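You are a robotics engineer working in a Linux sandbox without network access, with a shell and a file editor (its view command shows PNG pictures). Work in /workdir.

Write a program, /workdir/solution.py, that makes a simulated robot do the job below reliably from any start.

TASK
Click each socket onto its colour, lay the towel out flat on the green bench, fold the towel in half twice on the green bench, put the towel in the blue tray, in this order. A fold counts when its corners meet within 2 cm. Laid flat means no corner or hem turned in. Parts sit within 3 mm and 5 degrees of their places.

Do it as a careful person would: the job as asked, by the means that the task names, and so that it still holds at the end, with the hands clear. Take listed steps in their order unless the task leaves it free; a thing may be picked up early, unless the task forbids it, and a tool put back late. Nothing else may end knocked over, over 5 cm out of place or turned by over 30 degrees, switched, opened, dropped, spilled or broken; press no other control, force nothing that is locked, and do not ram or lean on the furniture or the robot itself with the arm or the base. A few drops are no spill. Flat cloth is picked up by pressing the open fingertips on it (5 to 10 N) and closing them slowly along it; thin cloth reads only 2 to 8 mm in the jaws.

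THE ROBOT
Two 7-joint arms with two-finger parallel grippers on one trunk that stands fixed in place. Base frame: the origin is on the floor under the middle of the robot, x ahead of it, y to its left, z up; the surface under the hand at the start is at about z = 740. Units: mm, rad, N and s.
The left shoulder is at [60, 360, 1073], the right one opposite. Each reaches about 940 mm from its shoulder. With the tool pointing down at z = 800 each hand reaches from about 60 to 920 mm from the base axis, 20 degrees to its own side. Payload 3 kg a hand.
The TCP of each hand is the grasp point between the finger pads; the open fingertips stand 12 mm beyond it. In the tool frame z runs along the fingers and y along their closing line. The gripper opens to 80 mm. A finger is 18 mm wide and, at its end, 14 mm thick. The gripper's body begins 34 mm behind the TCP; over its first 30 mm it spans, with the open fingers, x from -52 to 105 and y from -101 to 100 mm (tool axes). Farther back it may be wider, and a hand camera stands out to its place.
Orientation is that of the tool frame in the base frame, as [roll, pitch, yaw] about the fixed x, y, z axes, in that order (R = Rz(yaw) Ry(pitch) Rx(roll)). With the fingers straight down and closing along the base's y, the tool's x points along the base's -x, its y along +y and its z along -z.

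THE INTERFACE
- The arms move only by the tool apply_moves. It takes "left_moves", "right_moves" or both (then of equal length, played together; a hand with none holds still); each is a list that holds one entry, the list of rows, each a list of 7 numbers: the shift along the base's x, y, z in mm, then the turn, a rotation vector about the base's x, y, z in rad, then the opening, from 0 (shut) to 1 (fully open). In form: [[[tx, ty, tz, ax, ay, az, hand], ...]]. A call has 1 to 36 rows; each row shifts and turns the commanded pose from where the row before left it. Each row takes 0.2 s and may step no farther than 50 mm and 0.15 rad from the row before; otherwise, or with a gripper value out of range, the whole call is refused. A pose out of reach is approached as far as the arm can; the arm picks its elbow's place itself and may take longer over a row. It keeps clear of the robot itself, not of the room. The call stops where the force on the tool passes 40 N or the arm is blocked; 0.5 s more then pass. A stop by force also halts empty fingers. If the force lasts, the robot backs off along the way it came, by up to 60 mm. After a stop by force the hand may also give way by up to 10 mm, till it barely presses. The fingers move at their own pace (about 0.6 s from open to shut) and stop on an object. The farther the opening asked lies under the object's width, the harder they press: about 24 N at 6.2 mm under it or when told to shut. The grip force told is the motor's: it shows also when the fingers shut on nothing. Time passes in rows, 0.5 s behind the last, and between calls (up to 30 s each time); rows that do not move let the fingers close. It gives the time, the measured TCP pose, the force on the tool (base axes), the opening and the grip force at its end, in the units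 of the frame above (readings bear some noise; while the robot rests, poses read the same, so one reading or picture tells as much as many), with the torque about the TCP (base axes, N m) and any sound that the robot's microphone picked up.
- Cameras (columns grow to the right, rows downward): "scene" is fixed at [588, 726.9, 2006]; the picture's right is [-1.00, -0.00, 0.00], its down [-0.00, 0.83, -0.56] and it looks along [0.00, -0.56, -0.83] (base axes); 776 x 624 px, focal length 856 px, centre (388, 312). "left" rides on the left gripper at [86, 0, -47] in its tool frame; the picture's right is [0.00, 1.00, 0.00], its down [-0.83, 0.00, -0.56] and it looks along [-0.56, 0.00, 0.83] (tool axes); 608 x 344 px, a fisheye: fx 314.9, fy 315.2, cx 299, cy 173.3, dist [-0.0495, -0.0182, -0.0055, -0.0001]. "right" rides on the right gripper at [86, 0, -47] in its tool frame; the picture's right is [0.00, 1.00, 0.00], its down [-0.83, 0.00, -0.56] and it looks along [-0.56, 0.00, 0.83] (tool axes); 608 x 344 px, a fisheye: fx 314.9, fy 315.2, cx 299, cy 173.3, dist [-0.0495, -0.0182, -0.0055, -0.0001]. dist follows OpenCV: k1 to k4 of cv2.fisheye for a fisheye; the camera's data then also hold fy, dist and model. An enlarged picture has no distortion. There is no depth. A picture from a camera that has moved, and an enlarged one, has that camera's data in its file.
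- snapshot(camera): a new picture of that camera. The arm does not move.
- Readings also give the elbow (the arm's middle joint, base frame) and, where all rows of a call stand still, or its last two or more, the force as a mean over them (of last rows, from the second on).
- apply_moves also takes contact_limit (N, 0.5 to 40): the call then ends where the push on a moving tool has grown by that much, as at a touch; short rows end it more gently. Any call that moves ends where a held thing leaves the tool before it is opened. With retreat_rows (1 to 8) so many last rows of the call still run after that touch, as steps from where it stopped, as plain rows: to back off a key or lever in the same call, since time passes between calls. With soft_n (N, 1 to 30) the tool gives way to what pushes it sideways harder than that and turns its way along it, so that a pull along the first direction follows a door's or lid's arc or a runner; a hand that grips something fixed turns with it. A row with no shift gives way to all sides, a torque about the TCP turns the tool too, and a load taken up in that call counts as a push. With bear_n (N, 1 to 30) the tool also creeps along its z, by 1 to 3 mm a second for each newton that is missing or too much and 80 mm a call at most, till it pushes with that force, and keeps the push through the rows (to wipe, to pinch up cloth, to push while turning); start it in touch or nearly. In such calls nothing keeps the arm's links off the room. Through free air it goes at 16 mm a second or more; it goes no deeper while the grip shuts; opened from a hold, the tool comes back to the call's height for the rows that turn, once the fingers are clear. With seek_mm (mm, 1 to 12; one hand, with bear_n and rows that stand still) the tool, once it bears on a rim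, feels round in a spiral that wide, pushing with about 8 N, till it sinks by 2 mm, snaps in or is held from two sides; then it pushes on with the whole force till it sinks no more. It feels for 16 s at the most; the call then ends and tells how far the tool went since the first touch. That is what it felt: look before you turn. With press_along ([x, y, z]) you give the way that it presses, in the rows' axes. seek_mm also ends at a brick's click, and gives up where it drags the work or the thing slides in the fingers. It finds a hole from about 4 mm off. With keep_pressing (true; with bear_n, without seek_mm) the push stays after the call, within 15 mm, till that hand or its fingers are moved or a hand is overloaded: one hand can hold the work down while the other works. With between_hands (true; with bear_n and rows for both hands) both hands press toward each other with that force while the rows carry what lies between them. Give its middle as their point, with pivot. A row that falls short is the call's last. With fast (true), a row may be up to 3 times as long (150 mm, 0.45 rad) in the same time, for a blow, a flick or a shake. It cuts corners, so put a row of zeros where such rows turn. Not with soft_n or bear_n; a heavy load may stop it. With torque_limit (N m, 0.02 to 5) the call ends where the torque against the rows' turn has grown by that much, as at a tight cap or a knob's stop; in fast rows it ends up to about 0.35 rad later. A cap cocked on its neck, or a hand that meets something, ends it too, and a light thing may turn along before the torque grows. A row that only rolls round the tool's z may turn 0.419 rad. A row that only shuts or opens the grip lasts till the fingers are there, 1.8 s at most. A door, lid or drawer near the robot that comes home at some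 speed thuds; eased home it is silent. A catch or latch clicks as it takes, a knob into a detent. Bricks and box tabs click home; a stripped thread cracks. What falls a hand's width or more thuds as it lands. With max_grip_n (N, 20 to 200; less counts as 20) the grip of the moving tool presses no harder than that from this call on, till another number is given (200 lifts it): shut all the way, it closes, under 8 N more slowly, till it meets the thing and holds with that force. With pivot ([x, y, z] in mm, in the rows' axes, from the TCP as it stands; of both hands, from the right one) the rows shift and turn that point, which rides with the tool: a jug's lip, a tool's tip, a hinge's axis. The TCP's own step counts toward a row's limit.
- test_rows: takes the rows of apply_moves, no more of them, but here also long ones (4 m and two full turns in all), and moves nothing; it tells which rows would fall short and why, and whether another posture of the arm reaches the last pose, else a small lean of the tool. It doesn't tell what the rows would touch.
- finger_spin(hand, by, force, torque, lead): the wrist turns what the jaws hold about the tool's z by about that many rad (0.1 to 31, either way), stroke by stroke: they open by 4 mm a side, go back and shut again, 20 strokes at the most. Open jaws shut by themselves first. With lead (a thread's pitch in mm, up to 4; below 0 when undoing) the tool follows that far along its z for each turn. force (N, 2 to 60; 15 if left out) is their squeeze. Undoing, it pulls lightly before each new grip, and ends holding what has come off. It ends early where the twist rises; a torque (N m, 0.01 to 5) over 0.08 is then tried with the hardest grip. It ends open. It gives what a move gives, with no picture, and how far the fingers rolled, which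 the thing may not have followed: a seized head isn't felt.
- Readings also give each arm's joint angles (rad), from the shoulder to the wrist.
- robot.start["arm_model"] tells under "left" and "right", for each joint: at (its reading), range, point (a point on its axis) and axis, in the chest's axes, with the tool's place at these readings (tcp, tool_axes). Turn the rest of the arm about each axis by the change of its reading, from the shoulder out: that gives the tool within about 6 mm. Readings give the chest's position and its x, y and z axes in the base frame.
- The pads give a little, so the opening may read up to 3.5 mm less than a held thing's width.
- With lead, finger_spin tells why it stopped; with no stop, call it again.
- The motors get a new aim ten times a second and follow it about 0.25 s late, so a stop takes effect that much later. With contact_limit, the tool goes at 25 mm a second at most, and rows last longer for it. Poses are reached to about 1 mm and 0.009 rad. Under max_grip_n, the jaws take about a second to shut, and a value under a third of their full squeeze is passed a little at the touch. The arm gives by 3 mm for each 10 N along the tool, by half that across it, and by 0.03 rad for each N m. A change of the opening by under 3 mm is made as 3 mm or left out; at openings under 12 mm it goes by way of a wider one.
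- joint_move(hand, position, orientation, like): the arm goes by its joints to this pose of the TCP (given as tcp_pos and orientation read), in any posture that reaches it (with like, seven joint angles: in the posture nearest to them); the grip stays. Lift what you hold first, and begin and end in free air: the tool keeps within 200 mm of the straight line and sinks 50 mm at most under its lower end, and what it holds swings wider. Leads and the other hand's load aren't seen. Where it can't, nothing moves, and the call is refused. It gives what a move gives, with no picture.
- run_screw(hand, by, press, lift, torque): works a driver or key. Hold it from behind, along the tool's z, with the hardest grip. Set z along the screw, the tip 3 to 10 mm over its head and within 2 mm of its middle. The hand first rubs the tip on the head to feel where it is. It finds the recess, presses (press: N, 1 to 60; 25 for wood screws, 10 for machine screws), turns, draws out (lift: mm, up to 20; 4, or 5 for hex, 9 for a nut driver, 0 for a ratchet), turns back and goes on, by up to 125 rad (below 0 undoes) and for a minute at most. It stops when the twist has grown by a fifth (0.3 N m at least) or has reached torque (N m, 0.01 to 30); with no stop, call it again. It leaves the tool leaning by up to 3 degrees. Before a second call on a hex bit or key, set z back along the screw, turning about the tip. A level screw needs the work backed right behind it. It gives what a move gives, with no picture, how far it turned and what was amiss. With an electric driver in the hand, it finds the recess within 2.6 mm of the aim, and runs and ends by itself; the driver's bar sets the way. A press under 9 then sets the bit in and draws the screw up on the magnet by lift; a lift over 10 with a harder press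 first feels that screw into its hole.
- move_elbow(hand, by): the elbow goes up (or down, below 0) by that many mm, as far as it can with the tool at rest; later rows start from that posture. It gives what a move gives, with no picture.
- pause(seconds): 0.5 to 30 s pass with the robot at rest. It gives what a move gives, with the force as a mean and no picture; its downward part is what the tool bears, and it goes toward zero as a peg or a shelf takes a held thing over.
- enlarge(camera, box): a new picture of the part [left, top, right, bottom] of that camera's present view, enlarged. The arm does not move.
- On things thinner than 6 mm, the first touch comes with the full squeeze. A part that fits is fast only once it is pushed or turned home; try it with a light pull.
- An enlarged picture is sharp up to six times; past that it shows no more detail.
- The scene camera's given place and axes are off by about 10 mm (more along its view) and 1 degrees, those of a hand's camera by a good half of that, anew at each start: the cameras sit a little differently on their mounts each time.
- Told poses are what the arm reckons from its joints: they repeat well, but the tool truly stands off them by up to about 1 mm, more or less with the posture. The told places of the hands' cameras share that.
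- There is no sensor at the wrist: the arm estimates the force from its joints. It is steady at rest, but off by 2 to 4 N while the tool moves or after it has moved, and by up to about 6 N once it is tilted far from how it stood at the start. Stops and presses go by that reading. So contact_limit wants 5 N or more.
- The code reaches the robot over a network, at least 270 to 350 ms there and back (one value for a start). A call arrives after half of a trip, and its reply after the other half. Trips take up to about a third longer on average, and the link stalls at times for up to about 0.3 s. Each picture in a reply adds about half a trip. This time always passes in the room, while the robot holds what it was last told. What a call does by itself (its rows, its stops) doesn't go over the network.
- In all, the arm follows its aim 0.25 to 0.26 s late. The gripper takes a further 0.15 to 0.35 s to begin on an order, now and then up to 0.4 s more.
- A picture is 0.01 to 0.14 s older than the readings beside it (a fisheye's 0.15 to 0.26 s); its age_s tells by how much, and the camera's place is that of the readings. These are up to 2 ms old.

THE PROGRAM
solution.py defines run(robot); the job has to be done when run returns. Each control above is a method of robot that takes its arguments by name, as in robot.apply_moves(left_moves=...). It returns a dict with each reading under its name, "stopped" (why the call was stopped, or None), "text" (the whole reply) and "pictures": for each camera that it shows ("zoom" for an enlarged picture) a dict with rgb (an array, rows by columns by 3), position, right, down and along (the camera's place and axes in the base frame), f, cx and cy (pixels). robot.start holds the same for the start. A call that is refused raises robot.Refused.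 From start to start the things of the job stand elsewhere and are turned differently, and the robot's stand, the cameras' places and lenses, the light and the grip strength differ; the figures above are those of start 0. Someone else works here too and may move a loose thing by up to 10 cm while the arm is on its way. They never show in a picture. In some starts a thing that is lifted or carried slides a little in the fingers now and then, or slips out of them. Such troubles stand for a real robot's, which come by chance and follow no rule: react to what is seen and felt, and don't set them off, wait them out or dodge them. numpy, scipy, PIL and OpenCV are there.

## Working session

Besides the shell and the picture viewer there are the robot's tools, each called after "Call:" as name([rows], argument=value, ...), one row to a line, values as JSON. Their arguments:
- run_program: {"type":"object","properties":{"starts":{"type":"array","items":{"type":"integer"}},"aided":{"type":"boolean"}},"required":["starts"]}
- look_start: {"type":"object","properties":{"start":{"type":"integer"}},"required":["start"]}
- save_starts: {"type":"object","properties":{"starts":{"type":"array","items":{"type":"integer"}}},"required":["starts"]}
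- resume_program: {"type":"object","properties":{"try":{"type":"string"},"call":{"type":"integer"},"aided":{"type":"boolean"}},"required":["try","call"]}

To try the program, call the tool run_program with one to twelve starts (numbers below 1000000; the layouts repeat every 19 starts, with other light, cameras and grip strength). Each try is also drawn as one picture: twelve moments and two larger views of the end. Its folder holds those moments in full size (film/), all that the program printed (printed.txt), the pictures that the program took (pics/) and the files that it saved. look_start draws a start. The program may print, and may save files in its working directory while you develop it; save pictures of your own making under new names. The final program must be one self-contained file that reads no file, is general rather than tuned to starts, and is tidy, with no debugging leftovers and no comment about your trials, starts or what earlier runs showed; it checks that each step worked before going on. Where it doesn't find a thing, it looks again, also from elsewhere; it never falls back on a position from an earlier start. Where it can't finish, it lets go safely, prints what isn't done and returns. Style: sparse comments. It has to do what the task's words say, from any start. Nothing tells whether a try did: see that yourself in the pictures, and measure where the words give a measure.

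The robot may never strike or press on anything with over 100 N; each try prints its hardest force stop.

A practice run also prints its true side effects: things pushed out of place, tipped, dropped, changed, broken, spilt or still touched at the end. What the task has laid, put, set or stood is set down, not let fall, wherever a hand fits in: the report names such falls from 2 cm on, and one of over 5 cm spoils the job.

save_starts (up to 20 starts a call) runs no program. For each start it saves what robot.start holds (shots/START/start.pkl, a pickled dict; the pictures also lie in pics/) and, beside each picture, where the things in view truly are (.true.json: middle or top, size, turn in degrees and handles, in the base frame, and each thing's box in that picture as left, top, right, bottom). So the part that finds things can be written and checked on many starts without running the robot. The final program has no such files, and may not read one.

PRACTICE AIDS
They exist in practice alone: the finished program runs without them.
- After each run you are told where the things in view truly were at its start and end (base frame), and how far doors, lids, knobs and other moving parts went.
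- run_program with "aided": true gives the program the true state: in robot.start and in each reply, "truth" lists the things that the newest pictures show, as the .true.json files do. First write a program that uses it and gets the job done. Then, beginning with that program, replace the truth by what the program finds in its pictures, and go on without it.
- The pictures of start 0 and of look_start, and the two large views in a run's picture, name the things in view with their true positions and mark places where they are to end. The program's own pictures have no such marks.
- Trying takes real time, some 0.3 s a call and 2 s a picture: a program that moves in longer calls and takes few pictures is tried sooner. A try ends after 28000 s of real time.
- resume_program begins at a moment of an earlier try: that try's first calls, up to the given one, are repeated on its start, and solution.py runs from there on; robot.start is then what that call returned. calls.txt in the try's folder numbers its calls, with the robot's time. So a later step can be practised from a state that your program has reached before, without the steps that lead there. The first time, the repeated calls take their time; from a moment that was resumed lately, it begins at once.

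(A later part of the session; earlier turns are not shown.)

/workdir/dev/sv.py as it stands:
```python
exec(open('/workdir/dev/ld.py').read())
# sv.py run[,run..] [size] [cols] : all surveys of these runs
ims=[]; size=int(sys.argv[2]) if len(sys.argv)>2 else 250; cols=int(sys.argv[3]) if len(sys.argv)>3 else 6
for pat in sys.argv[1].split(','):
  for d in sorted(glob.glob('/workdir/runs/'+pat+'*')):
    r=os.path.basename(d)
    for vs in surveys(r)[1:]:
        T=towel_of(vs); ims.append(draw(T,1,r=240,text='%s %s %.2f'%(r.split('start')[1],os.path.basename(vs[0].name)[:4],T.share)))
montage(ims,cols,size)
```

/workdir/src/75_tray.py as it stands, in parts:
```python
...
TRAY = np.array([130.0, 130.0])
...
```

Call:
run_program(starts=[13,4,1,7,9,16], aided=true)

```text
start 13: the program ran to its end; ended at 624 s after 269 calls; force stops 0; side effects: none; picture: runs/034_start13/film.png
truly, at the start (base frame, mm): socket rail middle [567.0, 266.0, 763.0], turned -88.0 degrees; banded socket middle [473.0, 328.0, 768.0], turned -43.0 degrees; banded socket middle [581.0, 314.0, 768.0], turned -178.0 degrees; banded socket middle [732.0, 360.0, 768.0], turned -90.0 degrees; banded socket middle [666.0, 349.0, 768.0], turned 136.0 degrees; banded socket middle [592.0, 442.0, 750.0], turned -162.0 degrees; banded socket middle [548.0, 406.0, 768.0], turned 83.0 degrees; banded socket middle [673.0, 403.0, 768.0], turned -176.0 degrees; banded socket middle [487.0, 453.0, 754.0], turned -169.0 degrees; towel middle [610.0, -14.0, 761.0], its own corners [[638.0, -51.0, 741.0], [716.0, 42.0, 744.0], [564.0, 52.0, 741.0], [540.0, -132.0, 741.0]], 26% lying open; green bench top [770.0, -10.0, 740.0], turned -90.0 degrees; towel tray top [568.0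, -329.0, 744.0], turned -104.0 degrees; blue tray middle [568.0, -329.0, 755.0], turned -104.0 degrees; socket board middle [565.0, 324.0, 746.0], turned -88.0 degrees
truly, at the end (base frame, mm): socket rail middle [567.0, 266.0, 763.0], turned -88.0 degrees; banded socket middle [473.0, 328.0, 768.0], turned -43.0 degrees; banded socket middle [581.0, 314.0, 768.0], turned -178.0 degrees; banded socket middle [732.0, 360.0, 768.0], turned -90.0 degrees; banded socket middle [666.0, 349.0, 768.0], turned 136.0 degrees; banded socket middle [592.0, 442.0, 750.0], turned -162.0 degrees; banded socket middle [548.0, 406.0, 768.0], turned 83.0 degrees; banded socket middle [673.0, 403.0, 768.0], turned -176.0 degrees; banded socket middle [487.0, 453.0, 754.0], turned -169.0 degrees; towel middle [599.0, -56.0, 744.0], its own corners [[465.0, -207.0, 741.0], [413.0, 94.0, 754.0], [770.0, 140.0, 741.0], [788.0, -231.0, 745.0]], 89% lying open; green bench top [770.0, -10.0, 740.0], turned -90.0 degrees; towel tray top [568.0, -333.0, 744.0], turned -104.0 degrees; blue tray middle [568.0, -333.0, 755.0], turned -104.0 degrees; socket board middle [565.0, 324.0, 746.0], turned -88.0 degrees
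the towel would not lie flat

start 4: the program ran to its end; ended at 680 s after 280 calls; force stops 1, the hardest at 40 N; side effects: none; picture: runs/034_start4/film.png
truly, at the start (base frame, mm): socket rail middle [569.0, 243.0, 763.0], turned -87.0 degrees; banded socket middle [532.0, 304.0, 768.0], turned 173.0 degrees; banded socket middle [628.0, 431.0, 748.0], turned 1.0 degrees; banded socket middle [425.0, 311.0, 768.0], turned -70.0 degrees; banded socket middle [446.0, 351.0, 768.0], turned -159.0 degrees; banded socket middle [721.0, 376.0, 768.0], turned -176.0 degrees; banded socket middle [406.0, 359.0, 768.0], turned -88.0 degrees; banded socket middle [606.0, 336.0, 768.0], turned -67.0 degrees; banded socket middle [547.0, 383.0, 768.0], turned 80.0 degrees; towel middle [607.0, -27.0, 760.0], its own corners [[644.0, -54.0, 741.0], [656.0, 58.0, 755.0], [557.0, 36.0, 741.0], [592.0, -166.0, 741.0]], 25% lying open; green bench top [770.0, -10.0, 740.0], turned -90.0 degrees; towel tray top [612.0, -366.0, 744.0], turned -97.0 degrees; socket board middle [566.0, 301.0, 746.0], turned -87.0 degrees; blue tray middle [612.0, -366.0, 755.0], turned -97.0 degrees
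truly, at the end (base frame, mm): socket rail middle [569.0, 243.0, 763.0], turned -87.0 degrees; banded socket middle [532.0, 304.0, 768.0], turned 173.0 degrees; banded socket middle [628.0, 431.0, 748.0], turned 1.0 degrees; banded socket middle [425.0, 311.0, 768.0], turned -70.0 degrees; banded socket middle [446.0, 351.0, 768.0], turned -159.0 degrees; banded socket middle [721.0, 376.0, 768.0], turned -176.0 degrees; banded socket middle [406.0, 359.0, 768.0], turned -88.0 degrees; banded socket middle [606.0, 336.0, 768.0], turned -67.0 degrees; banded socket middle [547.0, 383.0, 768.0], turned 80.0 degrees; towel middle [541.0, -83.0, 743.0], its own corners [[715.0, -246.0, 741.0], [377.0, -261.0, 745.0], [365.0, 101.0, 741.0], [709.0, 59.0, 755.0]], 88% lying open; green bench top [770.0, -10.0, 740.0], turned -90.0 degrees; towel tray top [613.0, -367.0, 744.0], turned -97.0 degrees; blue tray middle [613.0, -367.0, 755.0], turned -97.0 degrees; socket board middle [566.0, 301.0, 746.0], turned -87.0 degrees
the towel would not lie flat

start 1: the program ran to its end; ended at 698 s after 276 calls; force stops 1, the hardest at 40 N; side effects: none; picture: runs/034_start1/film.png
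truly, at the start (base frame, mm): socket rail middle [508.0, 73.0, 763.0], turned 87.0 degrees; banded socket middle [380.0, 153.0, 768.0], turned -46.0 degrees; banded socket middle [473.0, 164.0, 768.0], turned 34.0 degrees; banded socket middle [287.0, 255.0, 749.0], turned 16.0 degrees; banded socket middle [486.0, 235.0, 768.0], turned -100.0 degrees; banded socket middle [599.0, 256.0, 768.0], turned 48.0 degrees; banded socket middle [328.0, 136.0, 768.0], turned -19.0 degrees; banded socket middle [560.0, 173.0, 768.0], turned 158.0 degrees; banded socket middle [427.0, 160.0, 768.0], turned -8.0 degrees; towel middle [481.0, -207.0, 759.0], its own corners [[507.0, -233.0, 741.0], [554.0, -121.0, 746.0], [446.0, -127.0, 741.0], [407.0, -338.0, 754.0]], 30% lying open; green bench top [670.0, -160.0, 740.0], turned -90.0 degrees; towel tray top [443.0, -479.0, 744.0], turned -102.0 degrees; socket board middle [461.0, 155.0, 746.0], turned -82.0 degrees; blue tray middle [443.0, -479.0, 755.0], turned -102.0 degrees
truly, at the end (base frame, mm): socket rail middle [508.0, 73.0, 763.0], turned 87.0 degrees; banded socket middle [380.0, 153.0, 768.0], turned -46.0 degrees; banded socket middle [473.0, 164.0, 768.0], turned 34.0 degrees; banded socket middle [287.0, 255.0, 749.0], turned 16.0 degrees; banded socket middle [486.0, 235.0, 768.0], turned -100.0 degrees; banded socket middle [599.0, 256.0, 768.0], turned 48.0 degrees; banded socket middle [328.0, 136.0, 768.0], turned -19.0 degrees; banded socket middle [560.0, 173.0, 768.0], turned 158.0 degrees; banded socket middle [427.0, 160.0, 768.0], turned -8.0 degrees; towel middle [648.0, -239.0, 743.0], its own corners [[434.0, -343.0, 746.0], [791.0, -449.0, 741.0], [853.0, -77.0, 742.0], [515.0, -89.0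, 741.0]], 90% lying open; green bench top [670.0, -160.0, 740.0], turned -90.0 degrees; towel tray top [444.0, -480.0, 745.0], turned -102.0 degrees; blue tray middle [444.0, -480.0, 756.0], turned -102.0 degrees
the towel would not lie flat

start 7: the program ran to its end; ended at 691 s after 278 calls; force stops 0; side effects: none; picture: runs/034_start7/film.png
truly, at the start (base frame, mm): socket rail middle [557.0, 156.0, 763.0], turned -97.0 degrees; banded socket middle [556.0, 210.0, 768.0], turned 107.0 degrees; banded socket middle [682.0, 209.0, 768.0], turned -20.0 degrees; banded socket middle [636.0, 276.0, 768.0], turned 40.0 degrees; banded socket middle [676.0, 288.0, 768.0], turned -67.0 degrees; banded socket middle [722.0, 249.0, 768.0], turned -139.0 degrees; banded socket middle [627.0, 209.0, 768.0], turned -10.0 degrees; banded socket middle [399.0, 252.0, 768.0], turned -150.0 degrees; banded socket middle [548.0, 288.0, 768.0], turned 127.0 degrees; towel middle [534.0, -50.0, 761.0], its own corners [[547.0, -87.0, 741.0], [635.0, -8.0, 742.0], [557.0, 22.0, 741.0], [451.0, -161.0, 743.0]], 21% lying open; green bench top [770.0, -110.0, 740.0], turned -90.0 degrees; towel tray top [578.0, -475.0, 744.0], turned -117.0 degrees; socket board middle [565.0, 214.0, 746.0], turned -97.0 degrees; blue tray middle [578.0, -475.0, 755.0], turned -117.0 degrees
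truly, at the end (base frame, mm): socket rail middle [557.0, 156.0, 763.0], turned -97.0 degrees; banded socket middle [556.0, 210.0, 768.0], turned 107.0 degrees; banded socket middle [682.0, 209.0, 768.0], turned -20.0 degrees; banded socket middle [636.0, 276.0, 768.0], turned 40.0 degrees; banded socket middle [676.0, 288.0, 768.0], turned -67.0 degrees; banded socket middle [722.0, 249.0, 768.0], turned -139.0 degrees; banded socket middle [627.0, 209.0, 768.0], turned -10.0 degrees; banded socket middle [399.0, 252.0, 768.0], turned -150.0 degrees; banded socket middle [548.0, 288.0, 768.0], turned 127.0 degrees; towel middle [522.0, -168.0, 743.0], its own corners [[344.0, 23.0, 741.0], [708.0, -10.0, 752.0], [681.0, -370.0, 741.0], [351.0, -342.0, 751.0]], 92% lying open; green bench top [770.0, -110.0, 740.0], turned -90.0 degrees; towel tray top [576.0, -475.0, 744.0], turned -117.0 degrees; blue tray middle [576.0, -475.0, 755.0], turned -117.0 degrees
the towel would not lie flat

start 9: the program ran to its end; ended at 754 s after 294 calls; force stops 0; side effects: none; picture: runs/034_start9/film.png
truly, at the start (base frame, mm): socket rail middle [515.0, 162.0, 763.0], turned -90.0 degrees; banded socket middle [601.0, 255.0, 768.0], turned -66.0 degrees; banded socket middle [554.0, 277.0, 768.0], turned -36.0 degrees; banded socket middle [400.0, 320.0, 756.0], turned -65.0 degrees; banded socket middle [564.0, 229.0, 768.0], turned 78.0 degrees; banded socket middle [351.0, 224.0, 768.0], turned -71.0 degrees; banded socket middle [345.0, 343.0, 752.0], turned 11.0 degrees; banded socket middle [349.0, 269.0, 768.0], turned -40.0 degrees; banded socket middle [439.0, 229.0, 768.0], turned 147.0 degrees; towel middle [526.0, -78.0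, 761.0], its own corners [[551.0, -105.0, 741.0], [603.0, -2.0, 745.0], [491.0, -9.0, 741.0], [490.0, -202.0, 741.0]], 22% lying open; green bench top [720.0, -110.0, 740.0], turned -90.0 degrees; towel tray top [498.0, -428.0, 744.0], turned -95.0 degrees; socket board middle [515.0, 220.0, 746.0], turned -90.0 degrees; blue tray middle [498.0, -428.0, 755.0], turned -95.0 degrees
truly, at the end (base frame, mm): socket rail middle [515.0, 162.0, 763.0], turned -90.0 degrees; banded socket middle [601.0, 255.0, 768.0], turned -66.0 degrees; banded socket middle [554.0, 277.0, 768.0], turned -36.0 degrees; banded socket middle [400.0, 320.0, 756.0], turned -65.0 degrees; banded socket middle [564.0, 229.0, 768.0], turned 78.0 degrees; banded socket middle [351.0, 224.0, 768.0], turned -71.0 degrees; banded socket middle [345.0, 343.0, 752.0], turned 11.0 degrees; banded socket middle [349.0, 269.0, 768.0], turned -40.0 degrees; banded socket middle [439.0, 229.0, 768.0], turned 147.0 degrees; towel middle [608.0, -120.0, 757.0], its own corners [[656.0, -185.0, 741.0], [655.0, -112.0, 762.0], [661.0, -9.0, 754.0], [555.0, -179.0, 741.0]], 20% lying open; green bench top [720.0, -110.0, 740.0], turned -90.0 degrees; towel tray top [494.0, -430.0, 744.0], turned -95.0 degrees; blue tray middle [494.0, -430.0, 755.0], turned -95.0 degrees
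the towel would not lie flat

start 16: the program ran to its end; ended at 615 s after 270 calls; force stops 0; side effects: none; picture: runs/034_start16/film.png
truly, at the start (base frame, mm): socket rail middle [451.0, 213.0, 763.0], turned -96.0 degrees; banded socket middle [380.0, 306.0, 768.0], turned -164.0 degrees; banded socket middle [608.0, 268.0, 768.0], turned -11.0 degrees; banded socket middle [325.0, 352.0, 768.0], turned -96.0 degrees; banded socket middle [609.0, 310.0, 768.0], turned 142.0 degrees; banded socket middle [543.0, 289.0, 768.0], turned 20.0 degrees; banded socket middle [323.0, 314.0, 768.0], turned 6.0 degrees; banded socket middle [421.0, 290.0, 768.0], turned -106.0 degrees; banded socket middle [517.0, 354.0, 768.0], turned -153.0 degrees; towel middle [513.0, -98.0, 762.0], its own corners [[547.0, -104.0, 741.0], [577.0, 9.0, 744.0], [474.0, -20.0, 741.0], [498.0, -249.0, 741.0]], 26% lying open; green bench top [670.0, -60.0, 740.0], turned -90.0 degrees; towel tray top [472.0, -396.0, 744.0], turned -115.0 degrees; socket board middle [457.0, 270.0, 746.0], turned -96.0 degrees
truly, at the end (base frame, mm): socket rail middle [451.0, 213.0, 763.0], turned -96.0 degrees; banded socket middle [380.0, 306.0, 768.0], turned -164.0 degrees; banded socket middle [608.0, 268.0, 768.0], turned -11.0 degrees; banded socket middle [325.0, 352.0, 768.0], turned -96.0 degrees; banded socket middle [609.0, 310.0, 768.0], turned 142.0 degrees; banded socket middle [543.0, 289.0, 768.0], turned 20.0 degrees; banded socket middle [323.0, 314.0, 768.0], turned 6.0 degrees; banded socket middle [421.0, 290.0, 768.0], turned -106.0 degrees; banded socket middle [517.0, 354.0, 768.0], turned -153.0 degrees; towel middle [583.0, -84.0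, 741.0], its own corners [[771.0, 97.0, 741.0], [406.0, 98.0, 741.0], [402.0, -221.0, 742.0], [760.0, -265.0, 750.0]], 96% lying open; green bench top [670.0, -60.0, 740.0], turned -90.0 degrees; towel tray top [472.0, -395.0, 744.0], turned -115.0 degrees; blue tray middle [472.0, -395.0, 755.0], turned -115.0 degrees; socket board middle [457.0, 270.0, 746.0], turned -96.0 degrees
the towel would not lie flat
```

```bash
cd /workdir; cat > dev/brief.sh <<'E'
#!/bin/bash
cd /workdir; for d in runs/$1*; do echo "== $d"; grep -E '^(##|pinched|STATE|TROUBLE|taut|MOVED|hangs|spine|IN TRAY|Trace)|stopped|blocked' $d/log.txt | sed -E 's/\.[0-9]([],])/\1/g; s/, /,/g' | cut -c1-${2:-170}; done
E
chmod +x dev/brief.sh; dev/brief.sh 034_start13; dev/brief.sh 034_start16; python3 dev/sv.py 034_start13,034_start16 260 6
```

```text
== runs/034_start13
STATE 0.24 open 0.26 z [1,4,1,1] d [121,152,185,127,126,247] [214,197,211,183] [62,33,8,6] [67,19,13,49]
## spread (13 13 -0.79 44) 1 (([680,78] 0.38 1:50) ([541,-130] 0.90 3:1))
pinched (2.40 2.50)
taut 425.41 (2.40 2.40)
STATE 0.55 open 0.56 z [1,4,1,1] d [215,330,295,262,142,444] [301,310,419,300] [14,12,27,172] [20,19,123,123]
## spread (15 15 1.57 40) -1 (([538,-37] 0.95 2:2) ([737,-254] 0.68 3:0))
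pinched (2.30 2.60)
  #80 t=176 23 {'contact_limit': 5} (l [569,136,1123] (-1 -1 0) 2.30 33) (r [566,-209,1124] (0 4 0) 2.60 32) stopped in row 15 (right hand): the force on the tool changed
taut 334.41 (2.30 2.60)
STATE 0.77 open 0.76 z [1,1,21,1] d [370,289,362,249,446,461] [294,366,275,373] [7,2,15,1] [3,11,11,8]
## spread (15 15 1.57 40) 1 (([660,153] 0.92 1:0) ([658,-214] 0.85 0:18))
pinched (1.90 4.00)
  #97 t=218 14 {'contact_limit': 5} (l [567,133,1122] (-1 -3 -1) 1.80 31) (r [566,-204,1121] (0 4 0) 2.50 33) stopped in row 5 (left hand): the force on the tool changed 
taut 325.61 (1.80 2.50)
STATE 0.78 open 0.77 z [2,19,10,1] d [349,271,368,281,449,456] [286,373,288,375] [2,7,6,10] [3,5,6,8]
## spread (15 15 1.57 40) -1 (([465,137] 0.83 2:2) ([471,-229] 0.92 3:2))
pinched (2.50 2.50)
  #114 t=258 15 {'contact_limit': 5} (l [566,137,1122] (0 -3 0) 2.50 33) (r [566,-208,1122] (1 3 0) 2.50 32) stopped in row 7 (right hand): the force on the tool changed 
taut 334.30 (2.50 2.50)
STATE 0.85 open 0.83 z [1,1,2,3] d [359,298,365,296,478,458] [321,379,303,372] [17,12,6,4] [9,8,4,12]
## spread (15 15 1.57 40) 1 (([683,134] 0.06 1:8) ([681,-219] 0.85 0:0))
pinched (2.60 2.60)
  #131 t=297 16 {'contact_limit': 5} (l [566,134,1123] (-1 -2 0) 2.60 31) (r [568,-204,1123] (-1 3 0) 2.60 22) stopped in row 7 (right hand): the force on the tool change
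taut 326.80 (2.60 2.60)
STATE 0.84 open 0.85 z [6,2,1,1] d [361,271,368,291,467,453] [377,309,375,313] [6,4,6,20] [5,4,16,13]
## spread (15 15 1.57 40) -1 (([456,150] 0.63 2:16) ([453,-215] 0.82 3:17))
pinched (14.00 13.60)
  #147 t=332 13  (l [480,136,848] (-1 0 0) 9.50 33) (r [476,-200,848] (0 0 1) 0.00 24) stopped in row 4 (right hand): the held thing left the tool; the commanded pose is 
TROUBLE the towel slipped out of the fingers
STATE 0.22 open 0.25 z [1,3,3,3] d [193,147,205,135,326,60] [114,301,96,359] [10,41,13,12] [28,35,11,27]
## spread (13 13 -0.79 44) 1 (([433,150] 0.38 2:65) ([734,5] 0.70 0:29))
  #163 t=369 10 {'bear_n': 7} (l [438,130,759] (0 1 1) 20.00 4) (r [716,0,755] (0 0 3) 17.90 1) stopped in row 5 (left hand): the held thing left the tool; the commanded 
pinched (4.50 2.50)
  #166 t=379 18 {'contact_limit': 5} (l [567,147,1124] (-1 -3 -1) 4.10 33) (r [568,-219,1125] (1 4 1) 2.50 33) stopped in row 13 (right hand): the force on the tool chang
taut 355.30 (4.10 2.50)
STATE 0.32 open 0.33 z [1,23,1,1] d [293,178,275,157,421,136] [439,74,422,197] [119,7,12,19] [81,34,68,80]
## spread (13 13 -0.79 44) -1 (([621,74] 0.08 1:19) ([696,-227] 0.40 0:3))
pinched (2.70 6.80)
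  #184 t=423 20 {'contact_limit': 5} (l [565,122,1122] (0 0 -2) 2.70 34) (r [568,-193,1123] (0 1 1) 3.20 33) stopped in row 8 (right hand): the force on the tool changed 
taut 303.62 (2.70 3.20)
STATE 0.56 open 0.55 z [1,18,12,14] d [338,260,364,124,417,370] [346,160,339,310] [19,7,25,16] [24,21,15,20]
## spread (15 15 1.57 40) 1 (([624,116] 0.54 2:3) ([489,-218] 0.31 3:1))
  #199 t=461 9 {'bear_n': 7} (l [609,101,754] (0 0 0) 8.40 0) (r [485,-198,754] (0 0 2) 6.00 0) stopped in row 6 (left hand): the held thing left the tool; the commanded 
pinched (2.00 2.60)
  #202 t=474 16 {'contact_limit': 5} (l [568,138,1125] (0 -2 0) 2.00 17) (r [567,-208,1124] (0 2 0) 2.60 22) stopped in row 8 (right hand): the force on the tool changed 
taut 334.40 (2.00 2.60)
STATE 0.97 open 0.95 z [10,21,1,2] d [357,346,366,341,513,483] [370,371,352,373] [5,22,10,4] [16,16,6,7]
## drag 1 128.30 (left right) [-79,-5]
## drag 3 51.70 (left right) [60,1]
STATE 1.01 open 1.00 z [6,15,1,7] d [355,356,369,367,522,501] [374,372,377,373] [2,18,8,3] [13,12,5,2]
## drag 0 103.23 (left) [-5,69]
## drag 2 66.77 (right) [5,-69]
STATE 1.01 open 0.99 z [6,15,1,7] d [356,352,369,364,520,499] [367,379,374,376] [1,17,9,4] [12,10,5,3]
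## drag 1 116.37 (left right) [-69,-5]
## drag 3 53.63 (left right) [59,5]
TROUBLE the towel would not lie flat
== runs/034_start16
STATE 0.24 open 0.26 z [1,4,1,1] d [116,107,230,153,111,269] [233,160,241,124] [12,25,8,12] [18,16,17,15]
## spread (13 13 -0.79 44) 1 (([573,9] 0.49 1:3) ([496,-248] 0.85 3:1))
pinched (0.00 2.50)
pinched (5.80)
  #67 t=140 25 {'contact_limit': 5} (l [540,110,1125] (0 -3 0) 2.90 36) (r [539,-299,1125] (0 3 1) 2.50 36) stopped in row 25 (left hand): the force on the tool changed b
taut 398.40 (2.90 2.50)
STATE 0.42 open 0.43 z [15,6,1,1] d [138,199,228,313,86,415] [152,440,164,440] [28,75,78,4] [54,49,54,15]
## spread (13 13 -0.79 44) -1 (([583,17] 0.04 0:72) ([746,-292] 0.58 3:2))
pinched (13.70 2.50)
  #84 t=181 17 {'contact_limit': 5} (l [542,85,1124] (0 -3 0) 3.20 4) (r [536,-275,1124] (-1 4 1) 2.50 36) stopped in row 11 (left hand): the force on the tool changed by
taut 349.24 (3.20 2.50)
STATE 0.61 open 0.60 z [1,1,1,1] d [351,123,340,281,315,448] [188,338,311,361] [15,4,19,10] [24,12,13,12]
## spread (13 13 -0.79 44) 1 (([607,-190] 0.80 0:2) ([347,-295] 0.65 3:1))
pinched (1.80 2.50)
  #102 t=234 25 {'contact_limit': 5} (l [539,69,1123] (0 -3 0) 1.80 36) (r [541,-259,1123] (-1 4 2) 2.50 36) stopped in row 15 (right hand): the force on the tool changed
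taut 317.10 (1.80 2.50)
STATE 0.98 open 0.98 z [1,1,1,1] d [366,363,348,342,511,491] [376,364,364,371] [6,8,0,27] [3,6,20,19]
## drag 3 40 (left right) [40,0]
## drag 1 102.27 (left right) [-109,-5]
STATE 1.00 open 0.97 z [1,1,1,11] d [369,367,370,358,519,516] [376,367,371,371] [3,7,1,11] [2,4,8,6]
## drag 2 67.01 (right) [-0,-40]
## drag 0 72.99 (left) [0,70]
STATE 1.00 open 0.99 z [1,1,1,11] d [368,366,366,361,519,513] [372,371,366,375] [3,9,1,14] [6,6,10,6]
## drag 2 99.48 (right) [-1,-70]
## drag 0 70.52 (left) [0,70]
STATE 1.00 open 0.99 z [1,1,1,11] d [368,367,365,360,519,513] [371,365,374,374] [9,2,12,3] [6,9,6,5]
## spread (13 13 -0.79 44) -1 (([321,104] 0.59 1:5) ([322,-256] 0.88 2:0))
pinched (2.20 1.80)
  #168 t=381 14 {'contact_limit': 5} (l [538,70,1123] (0 -4 -1) 2.20 36) (r [540,-260,1123] (-3 4 2) 1.80 36) stopped in row 5 (left hand): the force on the tool changed 
taut 319.80 (2.20 1.80)
STATE 0.94 open 0.93 z [1,1,1,10] d [302,366,364,358,516,465] [324,375,383,370] [5,18,17,11] [13,11,7,8]
## drag 1 40.22 (left right) [-49,3]
## drag 3 109.78 (left right) [109,8]
STATE 1.01 open 1.00 z [1,1,1,9] d [365,370,367,359,524,510] [376,375,375,370] [4,12,4,10] [7,8,7,8]
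## drag 0 62.89 (left) [-1,29]
## drag 2 67.11 (right) [5,-69]
STATE 1.01 open 1.00 z [1,1,1,9] d [362,370,368,361,523,509] [371,377,374,373] [4,11,5,11] [8,7,9,8]
## drag 2 50.50 (right) [1,-19]
## drag 0 69.50 (left) [-4,69]
STATE 1.01 open 1.00 z [1,1,1,11] d [366,369,364,361,524,509] [375,375,371,371] [4,13,4,9] [9,8,7,4]
## spread (13 13 -0.79 44) -1 (([402,87] 0.49 1:6) ([424,-275] 0.72 2:1))
pinched (2.20 2.20)
  #234 t=532 14 {'contact_limit': 5} (l [539,69,1123] (0 -3 0) 2.20 36) (r [539,-259,1124] (-3 4 0) 2.20 36) stopped in row 4 (right hand): the force on the tool changed 
taut 316.00 (2.20 2.20)
STATE 0.93 open 0.92 z [1,1,1,10] d [297,360,353,362,509,460] [329,362,371,376] [7,21,14,11] [16,9,8,7]
## drag 1 41.01 (left right) [-49,3]
## drag 3 108.99 (left right) [109,6]
TROUBLE the towel would not lie flat
```

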